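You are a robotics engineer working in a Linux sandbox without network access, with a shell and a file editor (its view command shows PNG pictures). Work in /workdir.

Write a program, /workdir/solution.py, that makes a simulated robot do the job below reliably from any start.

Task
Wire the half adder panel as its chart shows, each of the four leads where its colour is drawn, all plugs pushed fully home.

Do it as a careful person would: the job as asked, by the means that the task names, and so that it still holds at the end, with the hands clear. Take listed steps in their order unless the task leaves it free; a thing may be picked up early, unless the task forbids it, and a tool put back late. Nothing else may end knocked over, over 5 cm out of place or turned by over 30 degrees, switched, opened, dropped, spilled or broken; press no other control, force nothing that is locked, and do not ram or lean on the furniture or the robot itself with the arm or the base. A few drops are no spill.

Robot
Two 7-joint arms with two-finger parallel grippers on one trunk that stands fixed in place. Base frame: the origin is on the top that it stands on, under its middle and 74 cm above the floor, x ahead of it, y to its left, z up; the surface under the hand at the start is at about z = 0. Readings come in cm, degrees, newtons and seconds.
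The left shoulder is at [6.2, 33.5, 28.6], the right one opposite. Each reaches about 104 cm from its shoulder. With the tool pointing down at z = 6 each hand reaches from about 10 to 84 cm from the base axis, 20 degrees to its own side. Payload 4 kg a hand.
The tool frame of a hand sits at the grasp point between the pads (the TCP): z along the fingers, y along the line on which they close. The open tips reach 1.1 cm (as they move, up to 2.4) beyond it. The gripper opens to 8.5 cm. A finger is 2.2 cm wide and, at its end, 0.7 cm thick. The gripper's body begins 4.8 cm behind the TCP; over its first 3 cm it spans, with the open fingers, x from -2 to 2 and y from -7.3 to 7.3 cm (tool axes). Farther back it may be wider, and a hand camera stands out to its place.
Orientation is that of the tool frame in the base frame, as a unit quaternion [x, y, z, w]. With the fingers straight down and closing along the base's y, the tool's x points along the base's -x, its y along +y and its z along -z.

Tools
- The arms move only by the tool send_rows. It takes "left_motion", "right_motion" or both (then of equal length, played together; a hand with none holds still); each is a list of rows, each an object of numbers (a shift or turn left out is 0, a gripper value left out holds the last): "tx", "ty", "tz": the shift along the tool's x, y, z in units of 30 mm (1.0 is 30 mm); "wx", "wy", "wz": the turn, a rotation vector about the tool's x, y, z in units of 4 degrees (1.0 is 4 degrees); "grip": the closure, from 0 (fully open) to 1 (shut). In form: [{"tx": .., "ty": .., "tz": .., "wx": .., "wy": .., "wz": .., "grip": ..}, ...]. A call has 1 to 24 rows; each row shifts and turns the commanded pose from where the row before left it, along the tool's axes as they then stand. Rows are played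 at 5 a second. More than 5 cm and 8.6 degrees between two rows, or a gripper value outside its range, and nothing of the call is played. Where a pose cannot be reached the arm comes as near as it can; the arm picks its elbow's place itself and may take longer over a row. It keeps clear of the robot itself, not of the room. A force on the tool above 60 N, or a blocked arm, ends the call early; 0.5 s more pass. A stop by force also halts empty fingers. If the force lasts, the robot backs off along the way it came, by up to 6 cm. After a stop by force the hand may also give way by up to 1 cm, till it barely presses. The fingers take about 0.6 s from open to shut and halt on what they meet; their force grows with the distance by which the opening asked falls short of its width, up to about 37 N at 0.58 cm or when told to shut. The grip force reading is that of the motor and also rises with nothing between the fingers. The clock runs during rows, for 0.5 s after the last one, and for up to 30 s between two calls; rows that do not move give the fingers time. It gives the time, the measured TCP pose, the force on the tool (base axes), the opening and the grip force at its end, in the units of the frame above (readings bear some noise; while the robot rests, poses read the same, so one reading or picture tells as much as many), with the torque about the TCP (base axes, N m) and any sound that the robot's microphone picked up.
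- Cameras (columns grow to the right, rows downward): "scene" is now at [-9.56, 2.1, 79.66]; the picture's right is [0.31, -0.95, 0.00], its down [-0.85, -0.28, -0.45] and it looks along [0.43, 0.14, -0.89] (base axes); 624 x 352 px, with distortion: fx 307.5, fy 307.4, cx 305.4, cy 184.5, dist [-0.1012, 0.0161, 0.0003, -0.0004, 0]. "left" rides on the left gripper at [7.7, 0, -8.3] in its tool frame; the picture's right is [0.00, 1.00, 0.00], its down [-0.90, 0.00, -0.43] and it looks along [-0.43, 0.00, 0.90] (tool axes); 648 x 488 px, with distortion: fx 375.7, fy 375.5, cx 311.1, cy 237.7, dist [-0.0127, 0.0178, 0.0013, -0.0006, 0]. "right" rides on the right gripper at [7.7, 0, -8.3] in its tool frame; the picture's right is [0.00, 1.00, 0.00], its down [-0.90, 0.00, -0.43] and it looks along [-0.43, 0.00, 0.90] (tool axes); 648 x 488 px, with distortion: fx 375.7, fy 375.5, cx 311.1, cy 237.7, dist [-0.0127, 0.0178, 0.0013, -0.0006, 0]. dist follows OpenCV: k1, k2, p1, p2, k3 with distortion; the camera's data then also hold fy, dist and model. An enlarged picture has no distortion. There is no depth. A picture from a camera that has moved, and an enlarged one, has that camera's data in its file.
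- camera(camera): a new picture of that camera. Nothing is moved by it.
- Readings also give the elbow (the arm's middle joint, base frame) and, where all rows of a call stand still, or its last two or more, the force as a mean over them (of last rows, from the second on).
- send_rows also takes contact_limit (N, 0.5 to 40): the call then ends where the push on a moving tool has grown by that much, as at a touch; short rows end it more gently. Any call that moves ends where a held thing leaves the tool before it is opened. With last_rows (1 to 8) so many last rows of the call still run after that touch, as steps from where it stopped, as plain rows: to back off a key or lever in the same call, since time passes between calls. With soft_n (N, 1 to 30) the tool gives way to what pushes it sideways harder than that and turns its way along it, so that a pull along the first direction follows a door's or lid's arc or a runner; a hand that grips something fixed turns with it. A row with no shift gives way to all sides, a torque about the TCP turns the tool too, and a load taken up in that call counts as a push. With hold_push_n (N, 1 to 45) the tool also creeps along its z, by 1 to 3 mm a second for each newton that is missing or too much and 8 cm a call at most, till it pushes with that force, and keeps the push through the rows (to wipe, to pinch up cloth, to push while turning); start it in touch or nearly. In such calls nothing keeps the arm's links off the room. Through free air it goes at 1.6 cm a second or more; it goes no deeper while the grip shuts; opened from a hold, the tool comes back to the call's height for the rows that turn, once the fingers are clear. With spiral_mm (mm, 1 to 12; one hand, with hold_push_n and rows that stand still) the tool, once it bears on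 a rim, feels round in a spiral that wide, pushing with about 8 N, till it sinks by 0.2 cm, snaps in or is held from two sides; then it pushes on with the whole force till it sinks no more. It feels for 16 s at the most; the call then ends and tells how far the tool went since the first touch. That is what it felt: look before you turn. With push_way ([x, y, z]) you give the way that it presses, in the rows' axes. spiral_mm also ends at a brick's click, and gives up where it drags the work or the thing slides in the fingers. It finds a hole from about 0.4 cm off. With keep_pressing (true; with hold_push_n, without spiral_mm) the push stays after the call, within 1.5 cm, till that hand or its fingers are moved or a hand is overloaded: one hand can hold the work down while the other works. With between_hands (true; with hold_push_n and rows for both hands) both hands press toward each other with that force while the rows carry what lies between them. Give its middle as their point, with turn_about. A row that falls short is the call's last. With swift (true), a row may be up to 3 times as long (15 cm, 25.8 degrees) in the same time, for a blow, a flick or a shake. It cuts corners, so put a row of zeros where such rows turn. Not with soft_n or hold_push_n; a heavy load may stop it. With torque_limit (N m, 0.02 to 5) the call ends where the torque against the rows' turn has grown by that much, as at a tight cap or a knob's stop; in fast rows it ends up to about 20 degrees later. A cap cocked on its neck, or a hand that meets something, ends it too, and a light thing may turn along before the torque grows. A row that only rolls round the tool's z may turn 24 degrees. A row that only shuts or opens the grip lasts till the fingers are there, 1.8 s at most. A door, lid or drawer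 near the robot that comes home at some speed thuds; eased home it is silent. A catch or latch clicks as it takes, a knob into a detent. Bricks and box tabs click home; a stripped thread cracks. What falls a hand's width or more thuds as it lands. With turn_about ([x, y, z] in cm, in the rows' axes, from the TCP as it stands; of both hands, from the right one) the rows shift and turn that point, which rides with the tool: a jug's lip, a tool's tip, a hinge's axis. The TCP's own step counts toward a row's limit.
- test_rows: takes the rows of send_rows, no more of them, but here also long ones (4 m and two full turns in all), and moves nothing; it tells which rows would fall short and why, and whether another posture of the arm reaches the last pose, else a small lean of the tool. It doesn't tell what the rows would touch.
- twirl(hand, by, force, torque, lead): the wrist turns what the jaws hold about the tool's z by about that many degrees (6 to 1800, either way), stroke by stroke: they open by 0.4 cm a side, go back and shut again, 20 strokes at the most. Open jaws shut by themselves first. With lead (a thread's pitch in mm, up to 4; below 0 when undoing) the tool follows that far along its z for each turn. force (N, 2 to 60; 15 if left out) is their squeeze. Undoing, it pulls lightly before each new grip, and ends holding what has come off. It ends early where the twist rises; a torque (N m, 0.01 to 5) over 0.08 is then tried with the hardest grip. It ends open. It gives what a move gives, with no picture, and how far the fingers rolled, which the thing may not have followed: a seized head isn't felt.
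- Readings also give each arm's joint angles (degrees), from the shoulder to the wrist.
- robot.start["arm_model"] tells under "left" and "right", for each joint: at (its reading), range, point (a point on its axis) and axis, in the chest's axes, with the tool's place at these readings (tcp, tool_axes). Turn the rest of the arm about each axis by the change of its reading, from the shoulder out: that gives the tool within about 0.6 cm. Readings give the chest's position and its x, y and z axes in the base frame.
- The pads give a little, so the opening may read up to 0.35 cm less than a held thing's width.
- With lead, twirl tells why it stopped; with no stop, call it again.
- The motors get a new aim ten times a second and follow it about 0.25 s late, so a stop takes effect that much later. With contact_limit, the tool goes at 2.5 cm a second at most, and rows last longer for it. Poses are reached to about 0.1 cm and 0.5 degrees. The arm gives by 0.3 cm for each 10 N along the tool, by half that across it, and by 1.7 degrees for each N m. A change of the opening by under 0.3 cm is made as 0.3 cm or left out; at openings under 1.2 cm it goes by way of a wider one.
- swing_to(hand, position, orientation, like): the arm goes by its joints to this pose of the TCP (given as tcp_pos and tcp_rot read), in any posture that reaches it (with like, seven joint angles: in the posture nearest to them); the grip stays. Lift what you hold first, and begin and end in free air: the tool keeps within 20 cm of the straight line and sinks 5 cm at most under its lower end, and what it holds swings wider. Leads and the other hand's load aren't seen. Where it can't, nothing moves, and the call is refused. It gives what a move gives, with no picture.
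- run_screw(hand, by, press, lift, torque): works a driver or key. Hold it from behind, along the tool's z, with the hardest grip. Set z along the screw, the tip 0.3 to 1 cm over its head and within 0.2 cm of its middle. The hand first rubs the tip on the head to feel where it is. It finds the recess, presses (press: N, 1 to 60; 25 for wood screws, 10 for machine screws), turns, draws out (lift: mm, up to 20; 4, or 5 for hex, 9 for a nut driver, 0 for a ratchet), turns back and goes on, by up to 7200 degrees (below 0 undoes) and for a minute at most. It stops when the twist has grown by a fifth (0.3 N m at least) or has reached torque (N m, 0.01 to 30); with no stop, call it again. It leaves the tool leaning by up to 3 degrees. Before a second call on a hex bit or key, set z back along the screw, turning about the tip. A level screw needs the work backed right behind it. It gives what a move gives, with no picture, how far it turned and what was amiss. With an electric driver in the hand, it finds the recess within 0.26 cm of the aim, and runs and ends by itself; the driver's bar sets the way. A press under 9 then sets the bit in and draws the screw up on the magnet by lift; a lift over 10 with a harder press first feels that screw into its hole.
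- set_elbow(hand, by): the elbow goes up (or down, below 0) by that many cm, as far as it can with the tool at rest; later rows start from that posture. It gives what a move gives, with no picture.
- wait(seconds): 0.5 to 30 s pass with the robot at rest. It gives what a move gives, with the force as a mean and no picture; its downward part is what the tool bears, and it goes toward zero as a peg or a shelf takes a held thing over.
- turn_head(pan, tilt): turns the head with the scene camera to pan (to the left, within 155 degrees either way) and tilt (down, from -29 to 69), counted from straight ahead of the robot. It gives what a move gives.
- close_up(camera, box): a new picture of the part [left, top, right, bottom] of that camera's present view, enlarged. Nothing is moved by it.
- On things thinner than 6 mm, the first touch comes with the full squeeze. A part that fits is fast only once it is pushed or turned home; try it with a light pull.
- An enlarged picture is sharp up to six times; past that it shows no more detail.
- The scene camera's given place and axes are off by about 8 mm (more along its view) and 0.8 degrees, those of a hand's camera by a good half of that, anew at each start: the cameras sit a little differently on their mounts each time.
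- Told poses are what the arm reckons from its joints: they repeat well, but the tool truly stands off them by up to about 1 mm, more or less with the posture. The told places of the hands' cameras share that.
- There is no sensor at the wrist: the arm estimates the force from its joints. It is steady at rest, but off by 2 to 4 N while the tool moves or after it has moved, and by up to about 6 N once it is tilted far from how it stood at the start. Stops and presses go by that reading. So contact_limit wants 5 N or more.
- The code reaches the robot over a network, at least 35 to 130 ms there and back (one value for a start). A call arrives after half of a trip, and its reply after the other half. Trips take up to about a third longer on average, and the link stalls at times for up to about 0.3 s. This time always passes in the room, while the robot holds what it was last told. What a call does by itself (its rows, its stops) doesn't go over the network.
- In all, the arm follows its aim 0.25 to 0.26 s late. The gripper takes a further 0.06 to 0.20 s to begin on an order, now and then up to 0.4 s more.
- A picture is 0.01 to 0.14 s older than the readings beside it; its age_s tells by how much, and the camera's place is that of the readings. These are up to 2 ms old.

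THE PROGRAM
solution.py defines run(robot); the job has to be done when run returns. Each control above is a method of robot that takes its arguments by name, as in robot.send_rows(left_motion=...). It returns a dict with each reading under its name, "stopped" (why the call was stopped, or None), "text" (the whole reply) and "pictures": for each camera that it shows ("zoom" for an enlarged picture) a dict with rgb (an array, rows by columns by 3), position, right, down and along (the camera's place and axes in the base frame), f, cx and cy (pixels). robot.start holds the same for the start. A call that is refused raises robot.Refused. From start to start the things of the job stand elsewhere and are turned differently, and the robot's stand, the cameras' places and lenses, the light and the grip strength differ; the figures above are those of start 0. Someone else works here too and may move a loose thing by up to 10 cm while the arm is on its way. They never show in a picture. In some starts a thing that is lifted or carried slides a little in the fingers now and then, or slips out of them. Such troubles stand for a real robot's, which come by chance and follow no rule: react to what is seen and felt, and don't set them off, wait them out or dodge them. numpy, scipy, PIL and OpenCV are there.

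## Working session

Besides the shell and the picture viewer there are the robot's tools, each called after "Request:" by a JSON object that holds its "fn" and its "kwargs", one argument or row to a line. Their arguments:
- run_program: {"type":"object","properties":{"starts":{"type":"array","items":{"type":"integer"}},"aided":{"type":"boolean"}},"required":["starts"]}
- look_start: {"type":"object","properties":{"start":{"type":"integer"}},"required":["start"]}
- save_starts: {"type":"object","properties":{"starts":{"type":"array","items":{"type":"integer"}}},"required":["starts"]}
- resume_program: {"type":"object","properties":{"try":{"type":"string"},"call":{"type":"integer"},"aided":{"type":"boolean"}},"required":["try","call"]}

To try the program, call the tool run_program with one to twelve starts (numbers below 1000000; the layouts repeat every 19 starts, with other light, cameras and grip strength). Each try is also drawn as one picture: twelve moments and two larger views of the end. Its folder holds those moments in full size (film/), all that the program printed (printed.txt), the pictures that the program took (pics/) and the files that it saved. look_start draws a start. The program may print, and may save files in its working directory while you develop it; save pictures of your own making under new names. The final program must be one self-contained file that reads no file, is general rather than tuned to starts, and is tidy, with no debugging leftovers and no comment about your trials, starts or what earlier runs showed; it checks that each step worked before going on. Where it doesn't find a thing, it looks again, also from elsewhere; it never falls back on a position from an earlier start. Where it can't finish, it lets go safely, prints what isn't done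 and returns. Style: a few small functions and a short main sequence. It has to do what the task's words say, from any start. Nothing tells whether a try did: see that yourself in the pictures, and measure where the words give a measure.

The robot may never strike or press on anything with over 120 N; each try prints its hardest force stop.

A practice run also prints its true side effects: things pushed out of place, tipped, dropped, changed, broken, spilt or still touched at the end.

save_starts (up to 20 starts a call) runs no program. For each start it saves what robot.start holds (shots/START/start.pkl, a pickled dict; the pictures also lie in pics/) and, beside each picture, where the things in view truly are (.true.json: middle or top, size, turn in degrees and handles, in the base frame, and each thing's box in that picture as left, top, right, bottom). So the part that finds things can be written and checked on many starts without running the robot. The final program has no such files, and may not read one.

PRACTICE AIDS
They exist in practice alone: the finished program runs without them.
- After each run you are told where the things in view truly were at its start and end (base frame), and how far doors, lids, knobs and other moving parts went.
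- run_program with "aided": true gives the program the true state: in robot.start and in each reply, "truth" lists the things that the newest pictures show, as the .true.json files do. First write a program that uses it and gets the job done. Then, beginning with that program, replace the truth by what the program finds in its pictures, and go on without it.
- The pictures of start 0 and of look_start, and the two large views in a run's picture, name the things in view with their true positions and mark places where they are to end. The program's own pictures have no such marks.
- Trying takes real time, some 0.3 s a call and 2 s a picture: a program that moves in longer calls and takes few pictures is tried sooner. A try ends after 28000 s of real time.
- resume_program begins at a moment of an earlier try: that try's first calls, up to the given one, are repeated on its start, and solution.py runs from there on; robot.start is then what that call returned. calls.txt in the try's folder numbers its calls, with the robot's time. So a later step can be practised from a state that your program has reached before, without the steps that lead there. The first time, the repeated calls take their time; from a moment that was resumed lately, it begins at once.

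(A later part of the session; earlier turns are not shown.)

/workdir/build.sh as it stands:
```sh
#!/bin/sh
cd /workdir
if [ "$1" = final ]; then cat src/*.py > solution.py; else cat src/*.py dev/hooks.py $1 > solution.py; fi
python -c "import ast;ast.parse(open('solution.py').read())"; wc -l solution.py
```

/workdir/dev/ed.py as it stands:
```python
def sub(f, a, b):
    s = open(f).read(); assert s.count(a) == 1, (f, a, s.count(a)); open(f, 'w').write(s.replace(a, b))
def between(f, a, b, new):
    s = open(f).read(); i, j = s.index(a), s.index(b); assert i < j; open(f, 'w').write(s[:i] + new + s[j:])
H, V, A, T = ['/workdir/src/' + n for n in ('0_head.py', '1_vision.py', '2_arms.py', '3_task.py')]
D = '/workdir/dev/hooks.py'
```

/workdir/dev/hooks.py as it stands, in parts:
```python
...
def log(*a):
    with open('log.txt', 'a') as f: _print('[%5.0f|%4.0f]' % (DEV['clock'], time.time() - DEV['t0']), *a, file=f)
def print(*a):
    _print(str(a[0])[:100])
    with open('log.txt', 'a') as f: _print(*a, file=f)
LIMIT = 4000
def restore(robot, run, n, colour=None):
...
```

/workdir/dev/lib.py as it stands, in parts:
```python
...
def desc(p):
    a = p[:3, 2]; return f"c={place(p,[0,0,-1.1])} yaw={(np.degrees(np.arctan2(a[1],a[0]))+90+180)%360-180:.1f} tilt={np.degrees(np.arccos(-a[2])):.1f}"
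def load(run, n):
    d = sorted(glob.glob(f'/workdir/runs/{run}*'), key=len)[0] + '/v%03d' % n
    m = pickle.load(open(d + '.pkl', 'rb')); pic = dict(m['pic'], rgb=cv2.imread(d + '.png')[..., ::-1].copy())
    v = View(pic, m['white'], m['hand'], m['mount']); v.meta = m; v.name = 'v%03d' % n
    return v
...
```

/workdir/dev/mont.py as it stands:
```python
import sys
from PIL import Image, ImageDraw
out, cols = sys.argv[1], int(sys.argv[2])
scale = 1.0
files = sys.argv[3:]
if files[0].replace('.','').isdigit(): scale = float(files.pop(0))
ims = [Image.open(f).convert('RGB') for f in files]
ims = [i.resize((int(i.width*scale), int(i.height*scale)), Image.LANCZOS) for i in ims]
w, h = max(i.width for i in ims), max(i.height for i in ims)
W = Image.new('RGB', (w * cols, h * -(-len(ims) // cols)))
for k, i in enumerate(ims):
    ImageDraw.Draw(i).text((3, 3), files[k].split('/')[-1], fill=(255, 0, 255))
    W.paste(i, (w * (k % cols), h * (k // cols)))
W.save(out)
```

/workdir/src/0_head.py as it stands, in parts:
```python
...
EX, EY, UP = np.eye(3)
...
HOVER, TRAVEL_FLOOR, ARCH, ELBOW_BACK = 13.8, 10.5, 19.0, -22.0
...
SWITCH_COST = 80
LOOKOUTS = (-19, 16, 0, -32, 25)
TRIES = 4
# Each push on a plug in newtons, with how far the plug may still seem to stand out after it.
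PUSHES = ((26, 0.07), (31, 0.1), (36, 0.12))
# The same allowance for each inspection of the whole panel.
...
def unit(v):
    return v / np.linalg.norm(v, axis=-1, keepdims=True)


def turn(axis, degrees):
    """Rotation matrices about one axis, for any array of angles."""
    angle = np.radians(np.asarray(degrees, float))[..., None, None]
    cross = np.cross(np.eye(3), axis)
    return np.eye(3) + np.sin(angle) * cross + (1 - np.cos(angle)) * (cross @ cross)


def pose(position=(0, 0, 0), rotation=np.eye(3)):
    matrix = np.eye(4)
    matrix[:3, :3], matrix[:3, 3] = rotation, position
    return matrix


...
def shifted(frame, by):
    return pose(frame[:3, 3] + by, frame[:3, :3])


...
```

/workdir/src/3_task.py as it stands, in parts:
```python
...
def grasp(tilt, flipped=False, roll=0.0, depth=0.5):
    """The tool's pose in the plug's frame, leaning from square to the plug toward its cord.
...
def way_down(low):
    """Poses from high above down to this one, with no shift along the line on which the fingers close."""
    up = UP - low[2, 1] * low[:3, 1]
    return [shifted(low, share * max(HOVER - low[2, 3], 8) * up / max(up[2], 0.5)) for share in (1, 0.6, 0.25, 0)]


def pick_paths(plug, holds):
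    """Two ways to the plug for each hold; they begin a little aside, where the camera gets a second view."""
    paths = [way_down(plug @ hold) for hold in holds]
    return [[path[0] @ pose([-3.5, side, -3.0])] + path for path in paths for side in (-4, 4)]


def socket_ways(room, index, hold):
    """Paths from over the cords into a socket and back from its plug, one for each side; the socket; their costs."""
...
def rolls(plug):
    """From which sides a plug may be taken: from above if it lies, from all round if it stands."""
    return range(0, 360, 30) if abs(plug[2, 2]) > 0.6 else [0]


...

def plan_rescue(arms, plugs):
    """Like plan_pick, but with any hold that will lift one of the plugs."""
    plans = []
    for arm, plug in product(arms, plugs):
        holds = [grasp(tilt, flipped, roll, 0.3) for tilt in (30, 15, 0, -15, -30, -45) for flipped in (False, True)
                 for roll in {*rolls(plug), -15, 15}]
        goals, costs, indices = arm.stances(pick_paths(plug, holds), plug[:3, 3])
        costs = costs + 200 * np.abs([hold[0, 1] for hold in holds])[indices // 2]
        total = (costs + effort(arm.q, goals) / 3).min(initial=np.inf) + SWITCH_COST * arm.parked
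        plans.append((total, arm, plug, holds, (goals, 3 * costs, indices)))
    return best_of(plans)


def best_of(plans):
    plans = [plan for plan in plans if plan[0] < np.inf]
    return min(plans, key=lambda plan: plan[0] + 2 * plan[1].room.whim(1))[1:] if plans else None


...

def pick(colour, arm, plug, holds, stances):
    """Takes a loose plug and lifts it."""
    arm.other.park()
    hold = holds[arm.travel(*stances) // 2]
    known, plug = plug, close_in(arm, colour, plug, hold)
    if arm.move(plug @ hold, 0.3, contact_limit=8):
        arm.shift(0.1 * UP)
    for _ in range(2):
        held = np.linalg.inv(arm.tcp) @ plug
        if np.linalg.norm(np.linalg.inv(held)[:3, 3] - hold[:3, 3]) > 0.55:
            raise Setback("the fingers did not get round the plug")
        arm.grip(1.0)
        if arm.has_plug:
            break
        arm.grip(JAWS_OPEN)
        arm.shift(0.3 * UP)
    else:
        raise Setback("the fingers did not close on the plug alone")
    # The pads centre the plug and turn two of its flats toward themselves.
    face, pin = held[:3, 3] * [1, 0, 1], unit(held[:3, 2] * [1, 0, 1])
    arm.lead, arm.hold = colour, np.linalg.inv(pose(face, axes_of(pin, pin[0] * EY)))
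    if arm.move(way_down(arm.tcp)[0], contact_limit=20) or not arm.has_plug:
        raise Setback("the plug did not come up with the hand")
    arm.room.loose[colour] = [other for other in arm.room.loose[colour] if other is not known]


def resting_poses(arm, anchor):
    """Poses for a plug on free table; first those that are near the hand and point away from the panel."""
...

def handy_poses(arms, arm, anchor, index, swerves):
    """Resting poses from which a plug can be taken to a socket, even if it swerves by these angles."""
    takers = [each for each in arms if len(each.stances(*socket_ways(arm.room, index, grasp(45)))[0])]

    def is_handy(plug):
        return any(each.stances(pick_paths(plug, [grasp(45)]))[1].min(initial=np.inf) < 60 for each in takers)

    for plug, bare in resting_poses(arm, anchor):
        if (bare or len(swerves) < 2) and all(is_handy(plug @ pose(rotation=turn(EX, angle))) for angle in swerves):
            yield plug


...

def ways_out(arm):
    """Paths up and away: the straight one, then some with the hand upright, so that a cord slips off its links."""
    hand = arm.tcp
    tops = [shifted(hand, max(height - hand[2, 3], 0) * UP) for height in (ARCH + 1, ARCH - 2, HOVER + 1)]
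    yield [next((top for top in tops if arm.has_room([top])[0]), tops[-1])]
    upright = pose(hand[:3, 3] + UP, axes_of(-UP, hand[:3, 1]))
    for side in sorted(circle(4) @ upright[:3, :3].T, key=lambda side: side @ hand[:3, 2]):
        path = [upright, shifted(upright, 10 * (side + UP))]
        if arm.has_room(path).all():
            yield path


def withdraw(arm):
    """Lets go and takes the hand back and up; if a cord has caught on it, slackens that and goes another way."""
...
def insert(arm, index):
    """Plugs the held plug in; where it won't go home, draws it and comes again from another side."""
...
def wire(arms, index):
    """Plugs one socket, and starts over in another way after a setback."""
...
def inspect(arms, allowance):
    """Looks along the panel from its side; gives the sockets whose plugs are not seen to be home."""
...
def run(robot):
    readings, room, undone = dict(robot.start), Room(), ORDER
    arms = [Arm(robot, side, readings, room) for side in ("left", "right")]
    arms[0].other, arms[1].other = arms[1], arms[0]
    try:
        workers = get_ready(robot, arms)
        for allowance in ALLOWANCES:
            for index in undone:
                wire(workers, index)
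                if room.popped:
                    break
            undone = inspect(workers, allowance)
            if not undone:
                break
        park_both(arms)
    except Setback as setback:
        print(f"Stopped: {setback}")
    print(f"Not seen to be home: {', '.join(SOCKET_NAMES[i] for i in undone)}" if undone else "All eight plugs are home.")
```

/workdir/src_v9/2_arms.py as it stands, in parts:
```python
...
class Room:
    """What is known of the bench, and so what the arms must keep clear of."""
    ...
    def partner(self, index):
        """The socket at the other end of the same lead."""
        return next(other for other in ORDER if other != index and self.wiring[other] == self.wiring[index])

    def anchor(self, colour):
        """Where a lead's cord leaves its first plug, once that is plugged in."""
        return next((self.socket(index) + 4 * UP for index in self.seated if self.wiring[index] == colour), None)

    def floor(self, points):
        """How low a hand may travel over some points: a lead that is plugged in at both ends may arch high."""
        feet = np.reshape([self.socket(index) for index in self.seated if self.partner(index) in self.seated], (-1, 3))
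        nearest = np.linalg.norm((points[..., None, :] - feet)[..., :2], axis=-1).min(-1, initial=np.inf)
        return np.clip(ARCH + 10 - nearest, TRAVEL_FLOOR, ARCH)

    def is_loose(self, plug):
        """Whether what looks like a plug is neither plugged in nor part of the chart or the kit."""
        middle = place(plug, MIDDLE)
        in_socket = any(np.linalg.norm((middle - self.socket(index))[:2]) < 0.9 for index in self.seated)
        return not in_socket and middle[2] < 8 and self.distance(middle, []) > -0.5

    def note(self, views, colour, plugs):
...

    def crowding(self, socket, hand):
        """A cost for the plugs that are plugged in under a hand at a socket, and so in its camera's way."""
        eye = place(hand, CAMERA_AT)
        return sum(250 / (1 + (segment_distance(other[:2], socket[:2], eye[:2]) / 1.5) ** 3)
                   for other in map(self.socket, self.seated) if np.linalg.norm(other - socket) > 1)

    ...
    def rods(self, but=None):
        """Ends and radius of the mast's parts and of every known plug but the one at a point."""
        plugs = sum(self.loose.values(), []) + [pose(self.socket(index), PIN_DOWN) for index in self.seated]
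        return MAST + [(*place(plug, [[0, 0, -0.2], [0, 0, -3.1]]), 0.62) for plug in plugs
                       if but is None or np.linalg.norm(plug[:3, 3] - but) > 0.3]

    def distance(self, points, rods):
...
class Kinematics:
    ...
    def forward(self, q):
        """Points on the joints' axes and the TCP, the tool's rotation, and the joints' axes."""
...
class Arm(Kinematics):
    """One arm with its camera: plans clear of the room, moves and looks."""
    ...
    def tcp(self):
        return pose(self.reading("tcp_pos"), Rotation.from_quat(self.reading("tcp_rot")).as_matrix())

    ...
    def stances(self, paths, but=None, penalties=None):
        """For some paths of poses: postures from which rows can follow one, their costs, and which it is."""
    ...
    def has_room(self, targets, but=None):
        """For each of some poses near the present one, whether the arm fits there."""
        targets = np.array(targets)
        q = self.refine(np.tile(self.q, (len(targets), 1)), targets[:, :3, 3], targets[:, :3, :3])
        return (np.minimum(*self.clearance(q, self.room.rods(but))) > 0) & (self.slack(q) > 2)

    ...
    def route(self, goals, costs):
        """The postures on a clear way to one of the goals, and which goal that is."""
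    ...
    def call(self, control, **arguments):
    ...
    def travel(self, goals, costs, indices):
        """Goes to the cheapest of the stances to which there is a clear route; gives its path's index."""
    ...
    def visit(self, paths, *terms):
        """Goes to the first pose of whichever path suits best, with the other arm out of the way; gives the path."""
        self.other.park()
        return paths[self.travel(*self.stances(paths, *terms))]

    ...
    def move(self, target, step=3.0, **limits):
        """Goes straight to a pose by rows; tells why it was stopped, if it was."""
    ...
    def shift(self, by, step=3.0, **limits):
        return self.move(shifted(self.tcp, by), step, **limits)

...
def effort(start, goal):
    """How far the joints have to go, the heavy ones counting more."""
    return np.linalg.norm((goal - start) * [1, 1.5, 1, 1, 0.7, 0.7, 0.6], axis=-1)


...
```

View /workdir/pics/m.png

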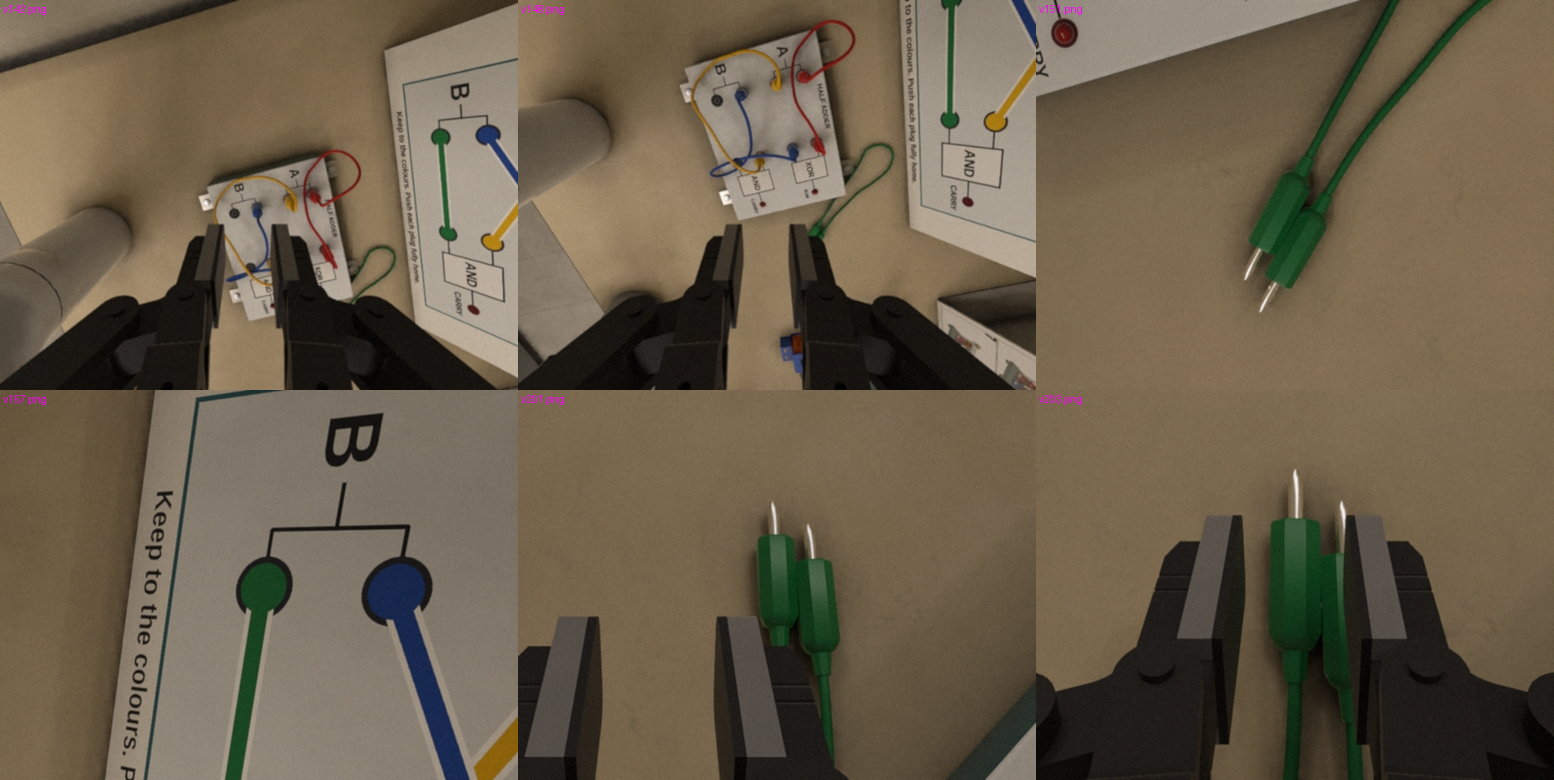

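```bash
cd /workdir; d=runs/044_start56; awk '/green 7/{f=1} /green 3/{f=0} f' $d/log.txt | grep -v "held v\|press" | cut -c1-200; python dev/mont.py pics/m.png 3 0.8 $d/v159.png $d/v166.png $d/v175.png $d/v178.png $d/v249.png $d/v271.png; grep -h "hoisted\|hoist NOTE" -A0 runs/04[14]_start*/log.txt | head -40
```

```text
[ 1414|1649] plug_in ======== green 7 cpu 199
[ 1424|1659]  travel right n 696 i 7 q [71. 10.  1. 94. -7. 67. 37.] tcp [17.1  8.4 32.3]
[ 1430|1668]  find v153 green ['c=[20.94  4.32  0.51] yaw=-103.7 tilt=90.3', 'c=[19.88  0.6   1.01] yaw=-115.4 tilt=122.4']  TRUE [20.7, 4.2, 0.6] -102.0 90; [19.9, 0.3, 0.6] -102.0 90
[ 1435|1672]  travel right n 775 i 24 q [58. 15. -1. 84. -1. 80. 46.] tcp [27.4  4.  33.4]
[ 1443|1680]  fit ['v156', 'v157', 'v158'] [0.85 0.72 0.86] c=[20.75  4.28  0.75] yaw=-101.3 tilt=88.0 d [0.19 0.24 0.28] [-3.6 -2. ]  TRUE [20.7, 4.2, 0.6] -102.0 90
[ 1443|1680]  fit ['v156', 'v157', 'v158'] [0.75 0.82 0.88] c=[19.96  0.35  0.65] yaw=-100.8 tilt=87.7 d [-0.02 -0.16  0.22] [ 4.  -3.2]  TRUE [19.9, 0.3, 0.6] -102.0 90
[ 1443|1683]  plan_pick -> ('right', 'c=[20.73  4.25  0.61] yaw=-101.3 tilt=90.0')
[ 1460|1692]  travel right n 19 i 0 q [ 53.  42.  28.  98. 139. -84. -18.] tcp [26.2 -0.9 13.8]
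[ 1465|1697]  fit ['v159', 'v160'] [0.8  0.89] c=[20.8   4.33  0.7 ] yaw=-101.5 tilt=89.9 d [ 0.09  0.1  -0.05] [-0.3 -0.1]  TRUE [20.7, 4.2, 0.6] -102.0 90
[ 1470|1701]  fit ['v159', 'v160', 'v161'] [0.77 0.9  0.9 ] c=[20.8   4.33  0.7 ] yaw=-101.5 tilt=89.9 d [ 0.09 -0.    0.  ] [ 0.  -0.1]  TRUE [20.7, 4.2, 0.6] -102.0 90
[ 1474|1704]  grip 1.23 35.0 F [ 0.4 -1.8  0.6] tcp [22.57  4.    2.61]
[ 1479|1714]  plan_pick -> None
[ 1479|1714] hoist NOTE
[ 1516|1810]  travel right n 50 i 19 q [ 77.  54.   9.  35. 139. -51.  45.] tcp [17.5 53.1 33.6]
[ 1523|1824]  hoisted ['c=[18.1  52.11  0.6 ] yaw=-150.0 tilt=90.0']
[ 1528|1836]  travel right n 143 i 16 q [ 71.  30. -20. 112. 110.  30.  57.] tcp [21.1 27.1 21. ]
[ 1538|1853]  sight_socket -> [22.18 28.89  3.4 ]
[ 1552|1874]  entered True [-0.   -0.08 -0.4 ] F [-1.  -0.7  3.8]
[ 1557|1883]   TEXT heard: snap snap
[ 1576|1902]  eased n 7 F [0.  1.8 2.9] tcp [21.2  27.2   6.37]
[ 1578|1905] NOTE rise 0.03 (0.0) v168
[ 1578|1905]   tail 0.03
[ 1578|1905]  release c=[22.15 28.83  4.39] yaw=-37.8 tilt=1.8 F [ 1.2 -2.7 -1.4]
[ 1586|1910]  withdrawn F [ 0.9 -2.6 -2.1]
[  647|1006] hoist NOTE
--
[  673|1050]  hoisted ['c=[17.42 23.49  0.6 ] yaw=-120.0 tilt=90.0']
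--
[  249| 367] hoist NOTE
--
[  275| 413]  hoisted ['c=[14.4  3.6  0.6] yaw=-60.0 tilt=90.0']
--
[  797|1208] hoist NOTE
--
[  812|1239]  hoisted ['c=[37.45 -7.85  0.6 ] yaw=0.0 tilt=90.0']
--
[  166| 225] hoist NOTE
--
[  190| 260]  hoisted ['c=[ 29.96 -11.16   0.6 ] yaw=30.0 tilt=90.0']
--
[  633| 929] hoist NOTE
--
[  664| 986]  hoisted ['c=[ 7.46 23.34  0.6 ] yaw=-120.0 tilt=90.0']
--
[ 1244|1902] hoist NOTE
--
[ 1285|1995]  hoisted ['c=[ 29.96 -11.16   0.6 ] yaw=30.0 tilt=90.0']
--
[  694| 982] hoist NOTE
--
[  725|1039]  hoisted ['c=[14.52 17.93  0.6 ] yaw=-90.0 tilt=90.0']
--
[  273| 393] hoist NOTE
--
[  287| 418]  hoisted ['c=[39.94 -8.14  0.6 ] yaw=30.0 tilt=90.0']
--
[  607| 867] hoist NOTE
--
[  636| 921]  hoisted ['c=[14.37 20.42  0.6 ] yaw=-120.0 tilt=90.0']
--
[  624| 895] hoist NOTE
--
[  653| 948]  hoisted ['c=[28.99 41.95  0.6 ] yaw=-150.0 tilt=90.0']
--
```

View /workdir/pics/m.png

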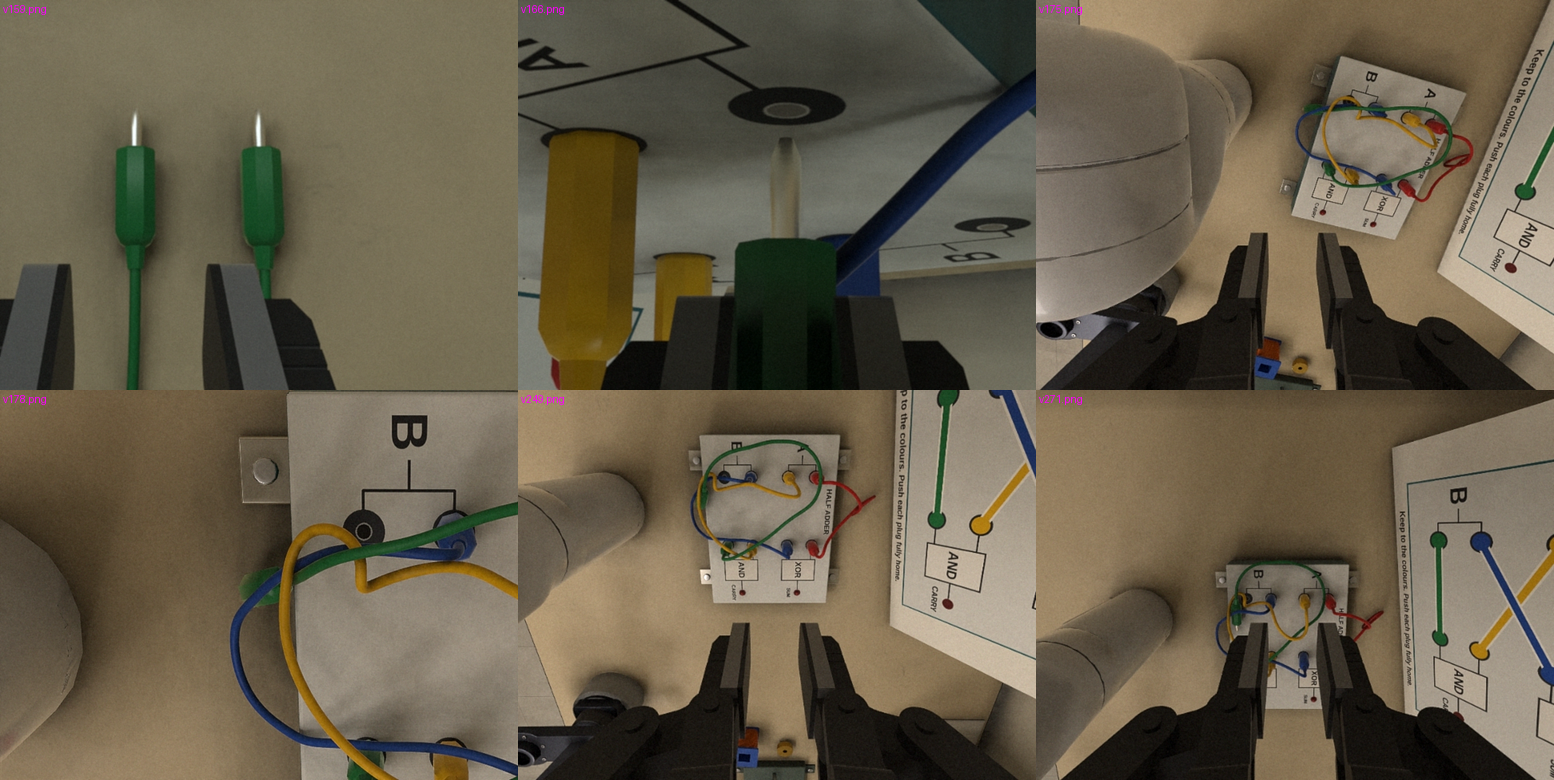

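```bash
cd /workdir; tail -32 runs/044_start56/log.txt | cut -c1-200; python - <<'EOF'
import re,glob,numpy as np
L=[]
for f in sorted(glob.glob('runs/0[34][0-9]_start*/log.txt')):
    s=open(f).read()
    for m in re.finditer(r'lev \[(.*?)\] *\n +true \[(.*?)\]',s):
        a,b=np.array(m.group(1).split(),float),np.array(m.group(2).split(),float)
        L+= [(x,y,f) for x,y in zip(a,b)]
h=np.array([x for x,y,f in L if y==0]); print(len(h), np.isnan(h).sum(), np.nanpercentile(h,[1,5,50,95,99,100]))
print([(round(x,3),round(y,1),f[5:16]) for x,y,f in L if y>0.01 and y<0.35])
print([(round(x,3),f[5:16]) for x,y,f in L if y==0 and x>0.025])
EOF
```

```text
[ 3066|3705]  press 19 F [ 0.1 -0.7 17.9] tcp [23.98 37.14  6.47]
[ 3069|3711]  press 22 F [ 0.1 -0.8 20.6] tcp [23.98 37.14  6.47]
[ 3072|3716]  press 24 F [ 0.1 -0.9 23.5] tcp [23.98 37.14  6.46]
[ 3074|3721]  press 26 F [-0.9  1.3 26. ] tcp [23.98 37.13  6.46]
[ 3077|3726]  eased n 2 F [-0.6 -0.5  0.9] tcp [23.96 37.13  6.47]
[ 3079|3731] NOTE rise nan (0.0) v353
[ 3079|3731]   tail nan
[ 3082|3736]  grip 1.23 31.6 F [-2.3 -1.6  1.6] tcp [24.06 37.21  6.49]
[ 3085|3742]  press 15 F [ 1.2 -0.5 14.5] tcp [24.07 37.17  6.46]
[ 3087|3748]  press 18 F [ 0.5 -2.2 20.4] tcp [24.07 37.17  6.46]
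[ 3090|3753]  press 21 F [ 0.5  1.1 23.1] tcp [24.07 37.14  6.45]
[ 3093|3759]  press 25 F [ 0.  -0.3 26. ] tcp [24.07 37.15  6.44]
[ 3096|3765]  press 28 F [ 0.4 -0.4 28.6] tcp [24.07 37.14  6.43]
[ 3099|3771]  press 31 F [ 0.4 -0.3 31.1] tcp [24.07 37.14  6.41]
[ 3101|3777]  eased n 2 F [0.  1.1 3.8] tcp [24.03 37.14  6.44]
[ 3104|3782] NOTE rise nan (0.0) v354
[ 3104|3782]   tail nan
[ 3104|3782]  release c=[22.26 37.2   4.35] yaw=131.1 tilt=0.5 F [-0.8  0.  -0.6]
[ 3107|3787]   STOP left send_rows stopped in row 2 (left hand): the force on the tool changed by as much as was asked; the commanded pose now lies on the row's line, as far along as th [ -5.8  44.5  
[ 3108|3789]   STOP left send_rows stopped in row 1 (left hand): the force on the tool changed by as much as was asked; the commanded pose now lies on the row's line, as far along as th [ -5.8  43.5  
[ 3109|3791]  withdrawn F [-6.1  0.4 -1. ]
[ 3109|3791] inspect
[ 3112|3796]  travel left n 261 i 1 q [-29.  17.   1. 109. -14.  79. -23.] tcp [31.3 39.3 22.7]
[ 3118|3805]  rises v357 
 [[0.5  0.42 0.32 0.22 0.33 0.3  0.26 0.24]
 [0.37 0.35 0.29 0.16 0.26 0.24 0.16 0.79]
 [0.32 0.33 0.31 0.12 0.2  0.18  nan 0.24]] 
  lev [ 0.01  0.02  0.   -0.1  -0.01 -0.01 -0.01  0.04] 
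  true [0.  0.  0.1 0.  0.  0.  0.  0. ]
[ 3118|3805] NOTE undone [] true [0.  0.  0.1 0.  0.  0.  0.  0. ]
[ 3128|3809]  travel left n 574 i 4 q [-24. -13.   0.  68. -21.  74. -39.] tcp [46.  39.6 70.1]
All eight plugs are home.
319 0 [-0.0482 -0.03    0.      0.03    0.06    0.29  ]
[(np.float64(0.03), np.float64(0.1), '034_start21'), (np.float64(0.07), np.float64(0.1), '034_start21'), (np.float64(0.04), np.float64(0.1), '034_start37'), (np.float64(0.03), np.float64(0.1), '034_start39'), (np.float64(0.0), np.float64(0.1), '040_start17'), (np.float64(0.1), np.float64(0.2), '041_start56'), (np.float64(0.0), np.float64(0.1), '044_start56')]
[(np.float64(0.1), '034_start17'), (np.float64(0.03), '034_start21'), (np.float64(0.04), '034_start21'), (np.float64(0.03), '034_start21'), (np.float64(0.05), '034_start23'), (np.float64(0.03), '034_start37'), (np.float64(0.03), '034_start37'), (np.float64(0.06), '034_start37'), (np.float64(0.05), '034_start37'), (np.float64(0.04), '034_start37'), (np.float64(0.03), '034_start38'), (np.float64(0.03), '034_start43'), (np.float64(0.03), '034_start46'), (np.float64(0.06), '034_start46'), (np.float64(0.03), '034_start46'), (np.float64(0.03), '041_start17'), (np.float64(0.05), '041_start46'), (np.float64(0.09), '041_start48'), (np.float64(0.29), '041_start48'), (np.float64(0.04), '041_start52'), (np.float64(0.03), '041_start55'), (np.float64(0.06), '041_start56'), (np.float64(0.03), '044_start21'), (np.float64(0.04), '044_start56'), (np.float64(0.03), '044_start75'), (np.float64(0.04), '044_start75'), (np.float64(0.03), '044_start75')]
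```

```bash
cd /workdir; python - <<'EOF'
import sys; sys.path.insert(0,'dev')
from ed import *
# chart's dots
sub(A, '''        return not in_socket and middle[2] < 8 and self.distance(middle, []) > -0.5
''', '''        before_chart = middle[0] > self.panel[0, 3] + 14 and middle[2] > 2.5
        return not (in_socket or before_chart) and middle[2] < 8 and self.distance(middle, []) > -0.5
''')
# arches
between(A, '    def floor(self, points):', '    def is_loose(self, plug):', '''    def arch_distance(self, points):
        """How far some points are from the leads that are plugged in at both ends, whose cords may arch high."""
        feet = np.reshape([self.socket(index) for index in self.seated if self.partner(index) in self.seated], (-1, 3))
        return np.linalg.norm((points[..., None, :] - feet)[..., :2], axis=-1).min(-1, initial=np.inf)

    def floor(self, points):
        """How low a hand may travel over some points."""
        return np.clip(ARCH + 10 - self.arch_distance(points), TRAVEL_FLOOR, ARCH)

''')
sub(A, '''        """Ends and radius of the mast's parts and of every known plug but the one at a point."""''',
       '''        """Ends and radius of the mast's parts and of every known plug but those at one or more points."""''')
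sub(A, 'np.linalg.norm(plug[:3, 3] - but) > 0.3]', 'np.linalg.norm(plug[:3, 3] - but, axis=-1).min() > 0.3]')
sub(A, '''    def crowding(self, socket, hand):''', '''    def loose_places(self):
        return np.array([plug[:3, 3] for plugs in self.loose.values() for plug in plugs])

    def crowding(self, socket, hand):''')
between(T, 'def plan_rescue(arms, plugs):', 'def best_of(plans):', '''def plan_rescue(arms, plugs):
    """Like plan_pick, but with any hold that will lift one of the plugs; at worst, other loose ones are in the way."""
    plans = []
    for arm, plug in product(arms, plugs):
        for tilts, but, penalty in (((30, 15, 0, -15, -30, -45), plug[:3, 3], 0), ((0,), arm.room.loose_places(), 500)):
            holds = [grasp(tilt, flipped, roll, 0.3) for tilt in tilts for flipped in (False, True)
                     for roll in {*rolls(plug), -15, 15}]
            goals, costs, indices = arm.stances(pick_paths(plug, holds), but)
            costs = costs + 200 * np.abs([hold[0, 1] for hold in holds])[indices // 2]
            total = (costs + effort(arm.q, goals) / 3).min(initial=np.inf) + penalty + SWITCH_COST * arm.parked
            plans.append((total, arm, plug, holds, (goals, 3 * costs, indices)))
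    return best_of(plans)


''')
sub(T, '''def pick(colour, arm, plug, holds, stances):''', '''def straddle(arm, plug, hold):
    """Lowers the open fingers round a plug. If they land on a neighbour, they come from the pin's end and shove it back."""
    target, ahead = plug @ hold, unit(plug[:3, 2] * [1, 1, 0])
    if arm.move(target, 0.3, contact_limit=8):
        arm.shift(0.1 * UP)
    run_up = [shifted(target, along * ahead + up * UP) for along, up in ((0, 2.5), (5.5, 2.5), (5.5, 0), (-1.8, 0), (0, 0))]
    if np.linalg.norm(arm.tcp[:3, 3] - target[:3, 3]) > 0.55 and arm.has_room(run_up, arm.room.loose_places()).all():
        for each in run_up:
            arm.move(each, 0.3, contact_limit=10)


def pick(colour, arm, plug, holds, stances):''')
sub(T, '''    if arm.move(plug @ hold, 0.3, contact_limit=8):
        arm.shift(0.1 * UP)
    for _ in range(2):
        held''', '''    straddle(arm, plug, hold)
    for _ in range(2):
        held''')
# hoist
between(T, 'def handy_poses(', 'def ways_out(arm):', '''def handy_poses(arms, spots, index, swerves):
    """Those resting poses from which a plug can be taken to a socket, even if it swerves by these angles."""
    takers = [arm for arm in arms if len(arm.stances(*socket_ways(arm.room, index, grasp(45)))[0])]

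    def is_handy(plug):
        return any(arm.stances(pick_paths(plug, [grasp(45)]))[1].min(initial=np.inf) < 60 for arm in takers)

    for plug, bare in spots:
        if (bare or len(swerves) < 2) and all(is_handy(plug @ pose(rotation=turn(EX, angle))) for angle in swerves):
            yield plug


def lay_down(arms, arm, index):
    """Lays the held plug where it is easy to take, else on any free spot, else on what is under it."""
    low = shifted(arm.tcp, -arm.tcp[2, 3] * UP)
    for swerves in ((0, 20, -20), (0,), ()):
        spots = resting_poses(arm, arm.room.anchor(arm.lead))
        paths = (way_down(plug @ arm.hold) for plug in handy_poses(arms, spots, index, swerves))
        with suppress(Setback):
            low = arm.visit(list(islice((path for path in paths if len(arm.stances([path])[0])), 6)))[-1]
            break
    if arm.has_plug:
        arm.move(shifted(low, 0.1 * UP), contact_limit=8)
        arm.room.loose[arm.lead].insert(0, arm.plug)
    withdraw(arm)


def hoist(arms, arm, index):
    """Lifts the held plug till the lead's other one hangs over a handy spot, and lets that down there."""
    room, socket = arm.room, arm.room.socket(index)
    turns = [path[0][:3, :3] for path in socket_ways(room, index, arm.hold)[0]]
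    room.loose[arm.lead] = []
    # The plug comes down on its pin and falls over toward the hand, which leaves for the socket.
    spots = [(plug, bare) for plug, bare in resting_poses(arm, socket) if unit(plug[:2, 3] - socket[:2]) @ plug[:2, 2] > 0.9]
    for berth, swerves in product((6, 0), ((0, 25, -25), (0,), ())):
        clear = [(plug, bare) for plug, bare in spots if room.arch_distance(np.linspace(socket, plug[:3, 3], 9)[3:]).min() > berth]
        plugs = list(islice(handy_poses(arms, clear, room.partner(index), swerves), 4))
        paths = [[pose(plug[:3, 3] + share * (socket - plug[:3, 3]) + height * UP, rotation)
                  for share, height in ((0, 33), (0, 25.5), (0.35, 17.5))] for plug in plugs for rotation in turns]
        with suppress(Setback):
            chosen = arm.travel(*arm.stances(paths))
            arm.call("wait", seconds=2)
            for target in paths[chosen][1:]:
                arm.move(target, 1.0)
            room.loose[arm.lead] = [plugs[chosen // len(turns)]]
            return


''')
sub(T, '''                if room.popped:
                    break
            undone = inspect(workers, allowance)
            if not undone:
                break''', '''                if room.popped or readings["clock"] > PATIENCE:
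                    break
            undone = inspect(workers, allowance)
            if not undone or readings["clock"] > PATIENCE:
                break''')
sub(H, 'TRIES = 4\n', 'TRIES = 4\nPATIENCE = 4500  # seconds\n')
sub(D, 'LIMIT = 4000', 'LIMIT = 6000')
EOF
grep -n " 114[0-9]\.\| 113[0-9]\." runs/044_start21/calls.txt | head -20; grep -n "^\[ 11[34]" runs/044_start21/log.txt | cut -c1-150; grep -n " 147[0-9]\.\| 141[0-9]\." runs/044_start56/calls.txt
```

```text
660:660 1130.2 s send_rows
661:661 1131.4 s wait
662:662 1131.5 s close_up
663:663 1132.8 s send_rows
664:664 1135.0 s send_rows
665:665 1140.0 s send_rows
666:666 1143.4 s swing_to
667:667 1145.6 s swing_to
668:668 1147.8 s swing_to
233:[ 1131|1227] NOTE rise -0.01 (0.0) v141
234:[ 1131|1227]   tail 0.01
235:[ 1131|1227]  release c=[30.28 23.92  4.41] yaw=92.3 tilt=0.4 F [1.2 1.2 2.5]
236:[ 1140|1233]  withdrawn F [-0.2  0.3  1. ]
237:[ 1140|1233] plug_in ======== green 7 cpu 174
828:828 1413.5 s send_rows
829:829 1417.0 s swing_to
830:830 1419.0 s swing_to
863:863 1470.2 s wait
864:864 1470.2 s close_up
865:865 1473.0 s send_rows
866:866 1474.2 s send_rows
867:867 1479.2 s send_rows
```

```bash
cd /workdir; ls shots | tr '\n' ' '; cat > dev/k45.py <<'EOF'
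exec(open('/workdir/dev/lib.py').read())
import types
start = pickle.load(open('/workdir/shots/18/start.pkl','rb'))
v = load('044_start56', 161); m = v.meta
readings = dict(start); room = Room(); fake = types.SimpleNamespace(start=start)
arms = [Arm(fake, s, readings, room) for s in ('left','right')]
arms[0].other, arms[1].other = arms[1], arms[0]
room.panel, room.chart, room.seated = m['panel'], m['chart'], set(m['seated']); room.wiring = 'red yellow blue green red blue yellow green'.split()
room.views = [load('044_start56', k) for k in (153,154,155)]
readings['left_joint angles'] = [-24,-13,0,68,-20,74,-130]; arms[0].parked = True
arm = arms[1]
readings['right_joint angles'] = [53,42,28,98,139,-84,-18]
p,R,_ = arm.forward(arm.q); readings['right_tcp_pos'] = p[7]; readings['right_tcp_rot'] = Rotation.from_matrix(R).as_quat()
arm.lead, arm.hold = 'green', grasp(45)
def travel(self, goals, costs, indices):
    print('travel', len(goals), time.process_time())
    w, best = self.route(goals, costs); print(len(w), w[-1], costs[best]); return indices[best]
Arm.travel = travel; Arm.call = lambda *a, **k: None; Arm.move = lambda *a, **k: None
hoist(arms, arm, 7)
print([desc(p) for p in room.loose['green']], time.process_time())
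EOF
python dev/k45.py
cat > dev/x_tmp.py <<'EOF'

def run(robot):
    arms, arm, room = restore(robot, '044_start21', 141)
    for index in (7, 3):
        wire(arms, index)
    inspect(arms, 0.035)
EOF
./build.sh dev/x_tmp.py
```

```text
0 1 10 11 12 13 14 15 16 17 18 19 2 20 21 23 25 26 29 3 31 32 34 37 4 5 6 7 8 9 travel 0 12.645847078
travel 904 16.153963308
1 [ 55.76  20.61   0.02  92.76 133.5  -76.59 109.78] 0.20536395632357418
['c=[12.5  14.62  0.6 ] yaw=-60.0 tilt=90.0'] 16.266377544
1611 solution.py
```

Request:
{"fn": "resume_program", "kwargs": {
  "try": "044_start21",
  "call": 665,
  "aided": true
}}

```text
start 21: the program ran to its end; ended at 1596 s after 260 calls; force stops 0; side effects: none; picture: runs/045_start21/film.png
truly, at the start (base frame, cm): red patch lead middle [44.4, 9.0, 0.3]; red banana plug middle [34.5, 10.3, 0.6], turned -93.0 degrees; red banana plug middle [34.3, 6.3, 0.6], turned -93.0 degrees; yellow patch lead middle [26.8, 34.8, 3.0]; yellow banana plug middle [18.2, 39.9, 0.6], turned -113.0 degrees; yellow banana plug middle [16.6, 36.2, 0.6], turned -113.0 degrees; blue patch lead middle [34.9, 44.0, 0.3]; blue banana plug middle [27.1, 51.5, 0.6], turned -123.0 degrees; blue banana plug middle [24.9, 48.2, 0.6], turned -123.0 degrees; green patch lead middle [31.2, 2.7, 0.3]; green banana plug middle [20.2, 2.8, 0.6], turned -75.0 degrees; green banana plug middle [21.2, -1.1, 0.6], turned -75.0 degrees; iron core middle [43.5, -14.0, 3.5], turned -85.0 degrees; blue coil middle [27.0, -15.4, 2.3], turned -95.0 degrees; thumb nut middle [35.5, -18.0, 0.8], turned 90.0 degrees; half adder chart middle [60.2, 26.2, 13.3], turned -92.0 degrees
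truly, at the end (base frame, cm): red patch lead middle [39.3, 31.9, 6.8]; red banana plug middle [37.9, 32.2, 4.5], turned 121.0 degrees; red banana plug middle [37.9, 23.8, 4.5], turned -75.0 degrees; yellow patch lead middle [29.3, 31.6, 6.6]; yellow banana plug middle [30.3, 23.8, 4.5], turned -44.0 degrees; yellow banana plug middle [34.7, 32.2, 4.5], turned -59.0 degrees; blue patch lead middle [29.1, 25.6, 7.0]; blue banana plug middle [30.3, 32.2, 4.5], turned 179.0 degrees; blue banana plug middle [34.7, 23.8, 4.5], turned -14.0 degrees; green patch lead middle [32.1, 30.8, 7.8]; green banana plug middle [27.1, 32.2, 4.5], turned 33.0 degrees; green banana plug middle [27.1, 23.8, 4.5], turned -15.0 degrees; half adder chart middle [60.2, 26.2, 13.3], turned -92.0 degrees; iron core middle [43.5, -14.0, 3.5], turned -85.0 degrees; blue coil middle [27.0, -15.4, 2.3], turned -95.0 degrees; thumb nut middle [35.5, -18.0, 0.8], turned 90.0 degrees
```

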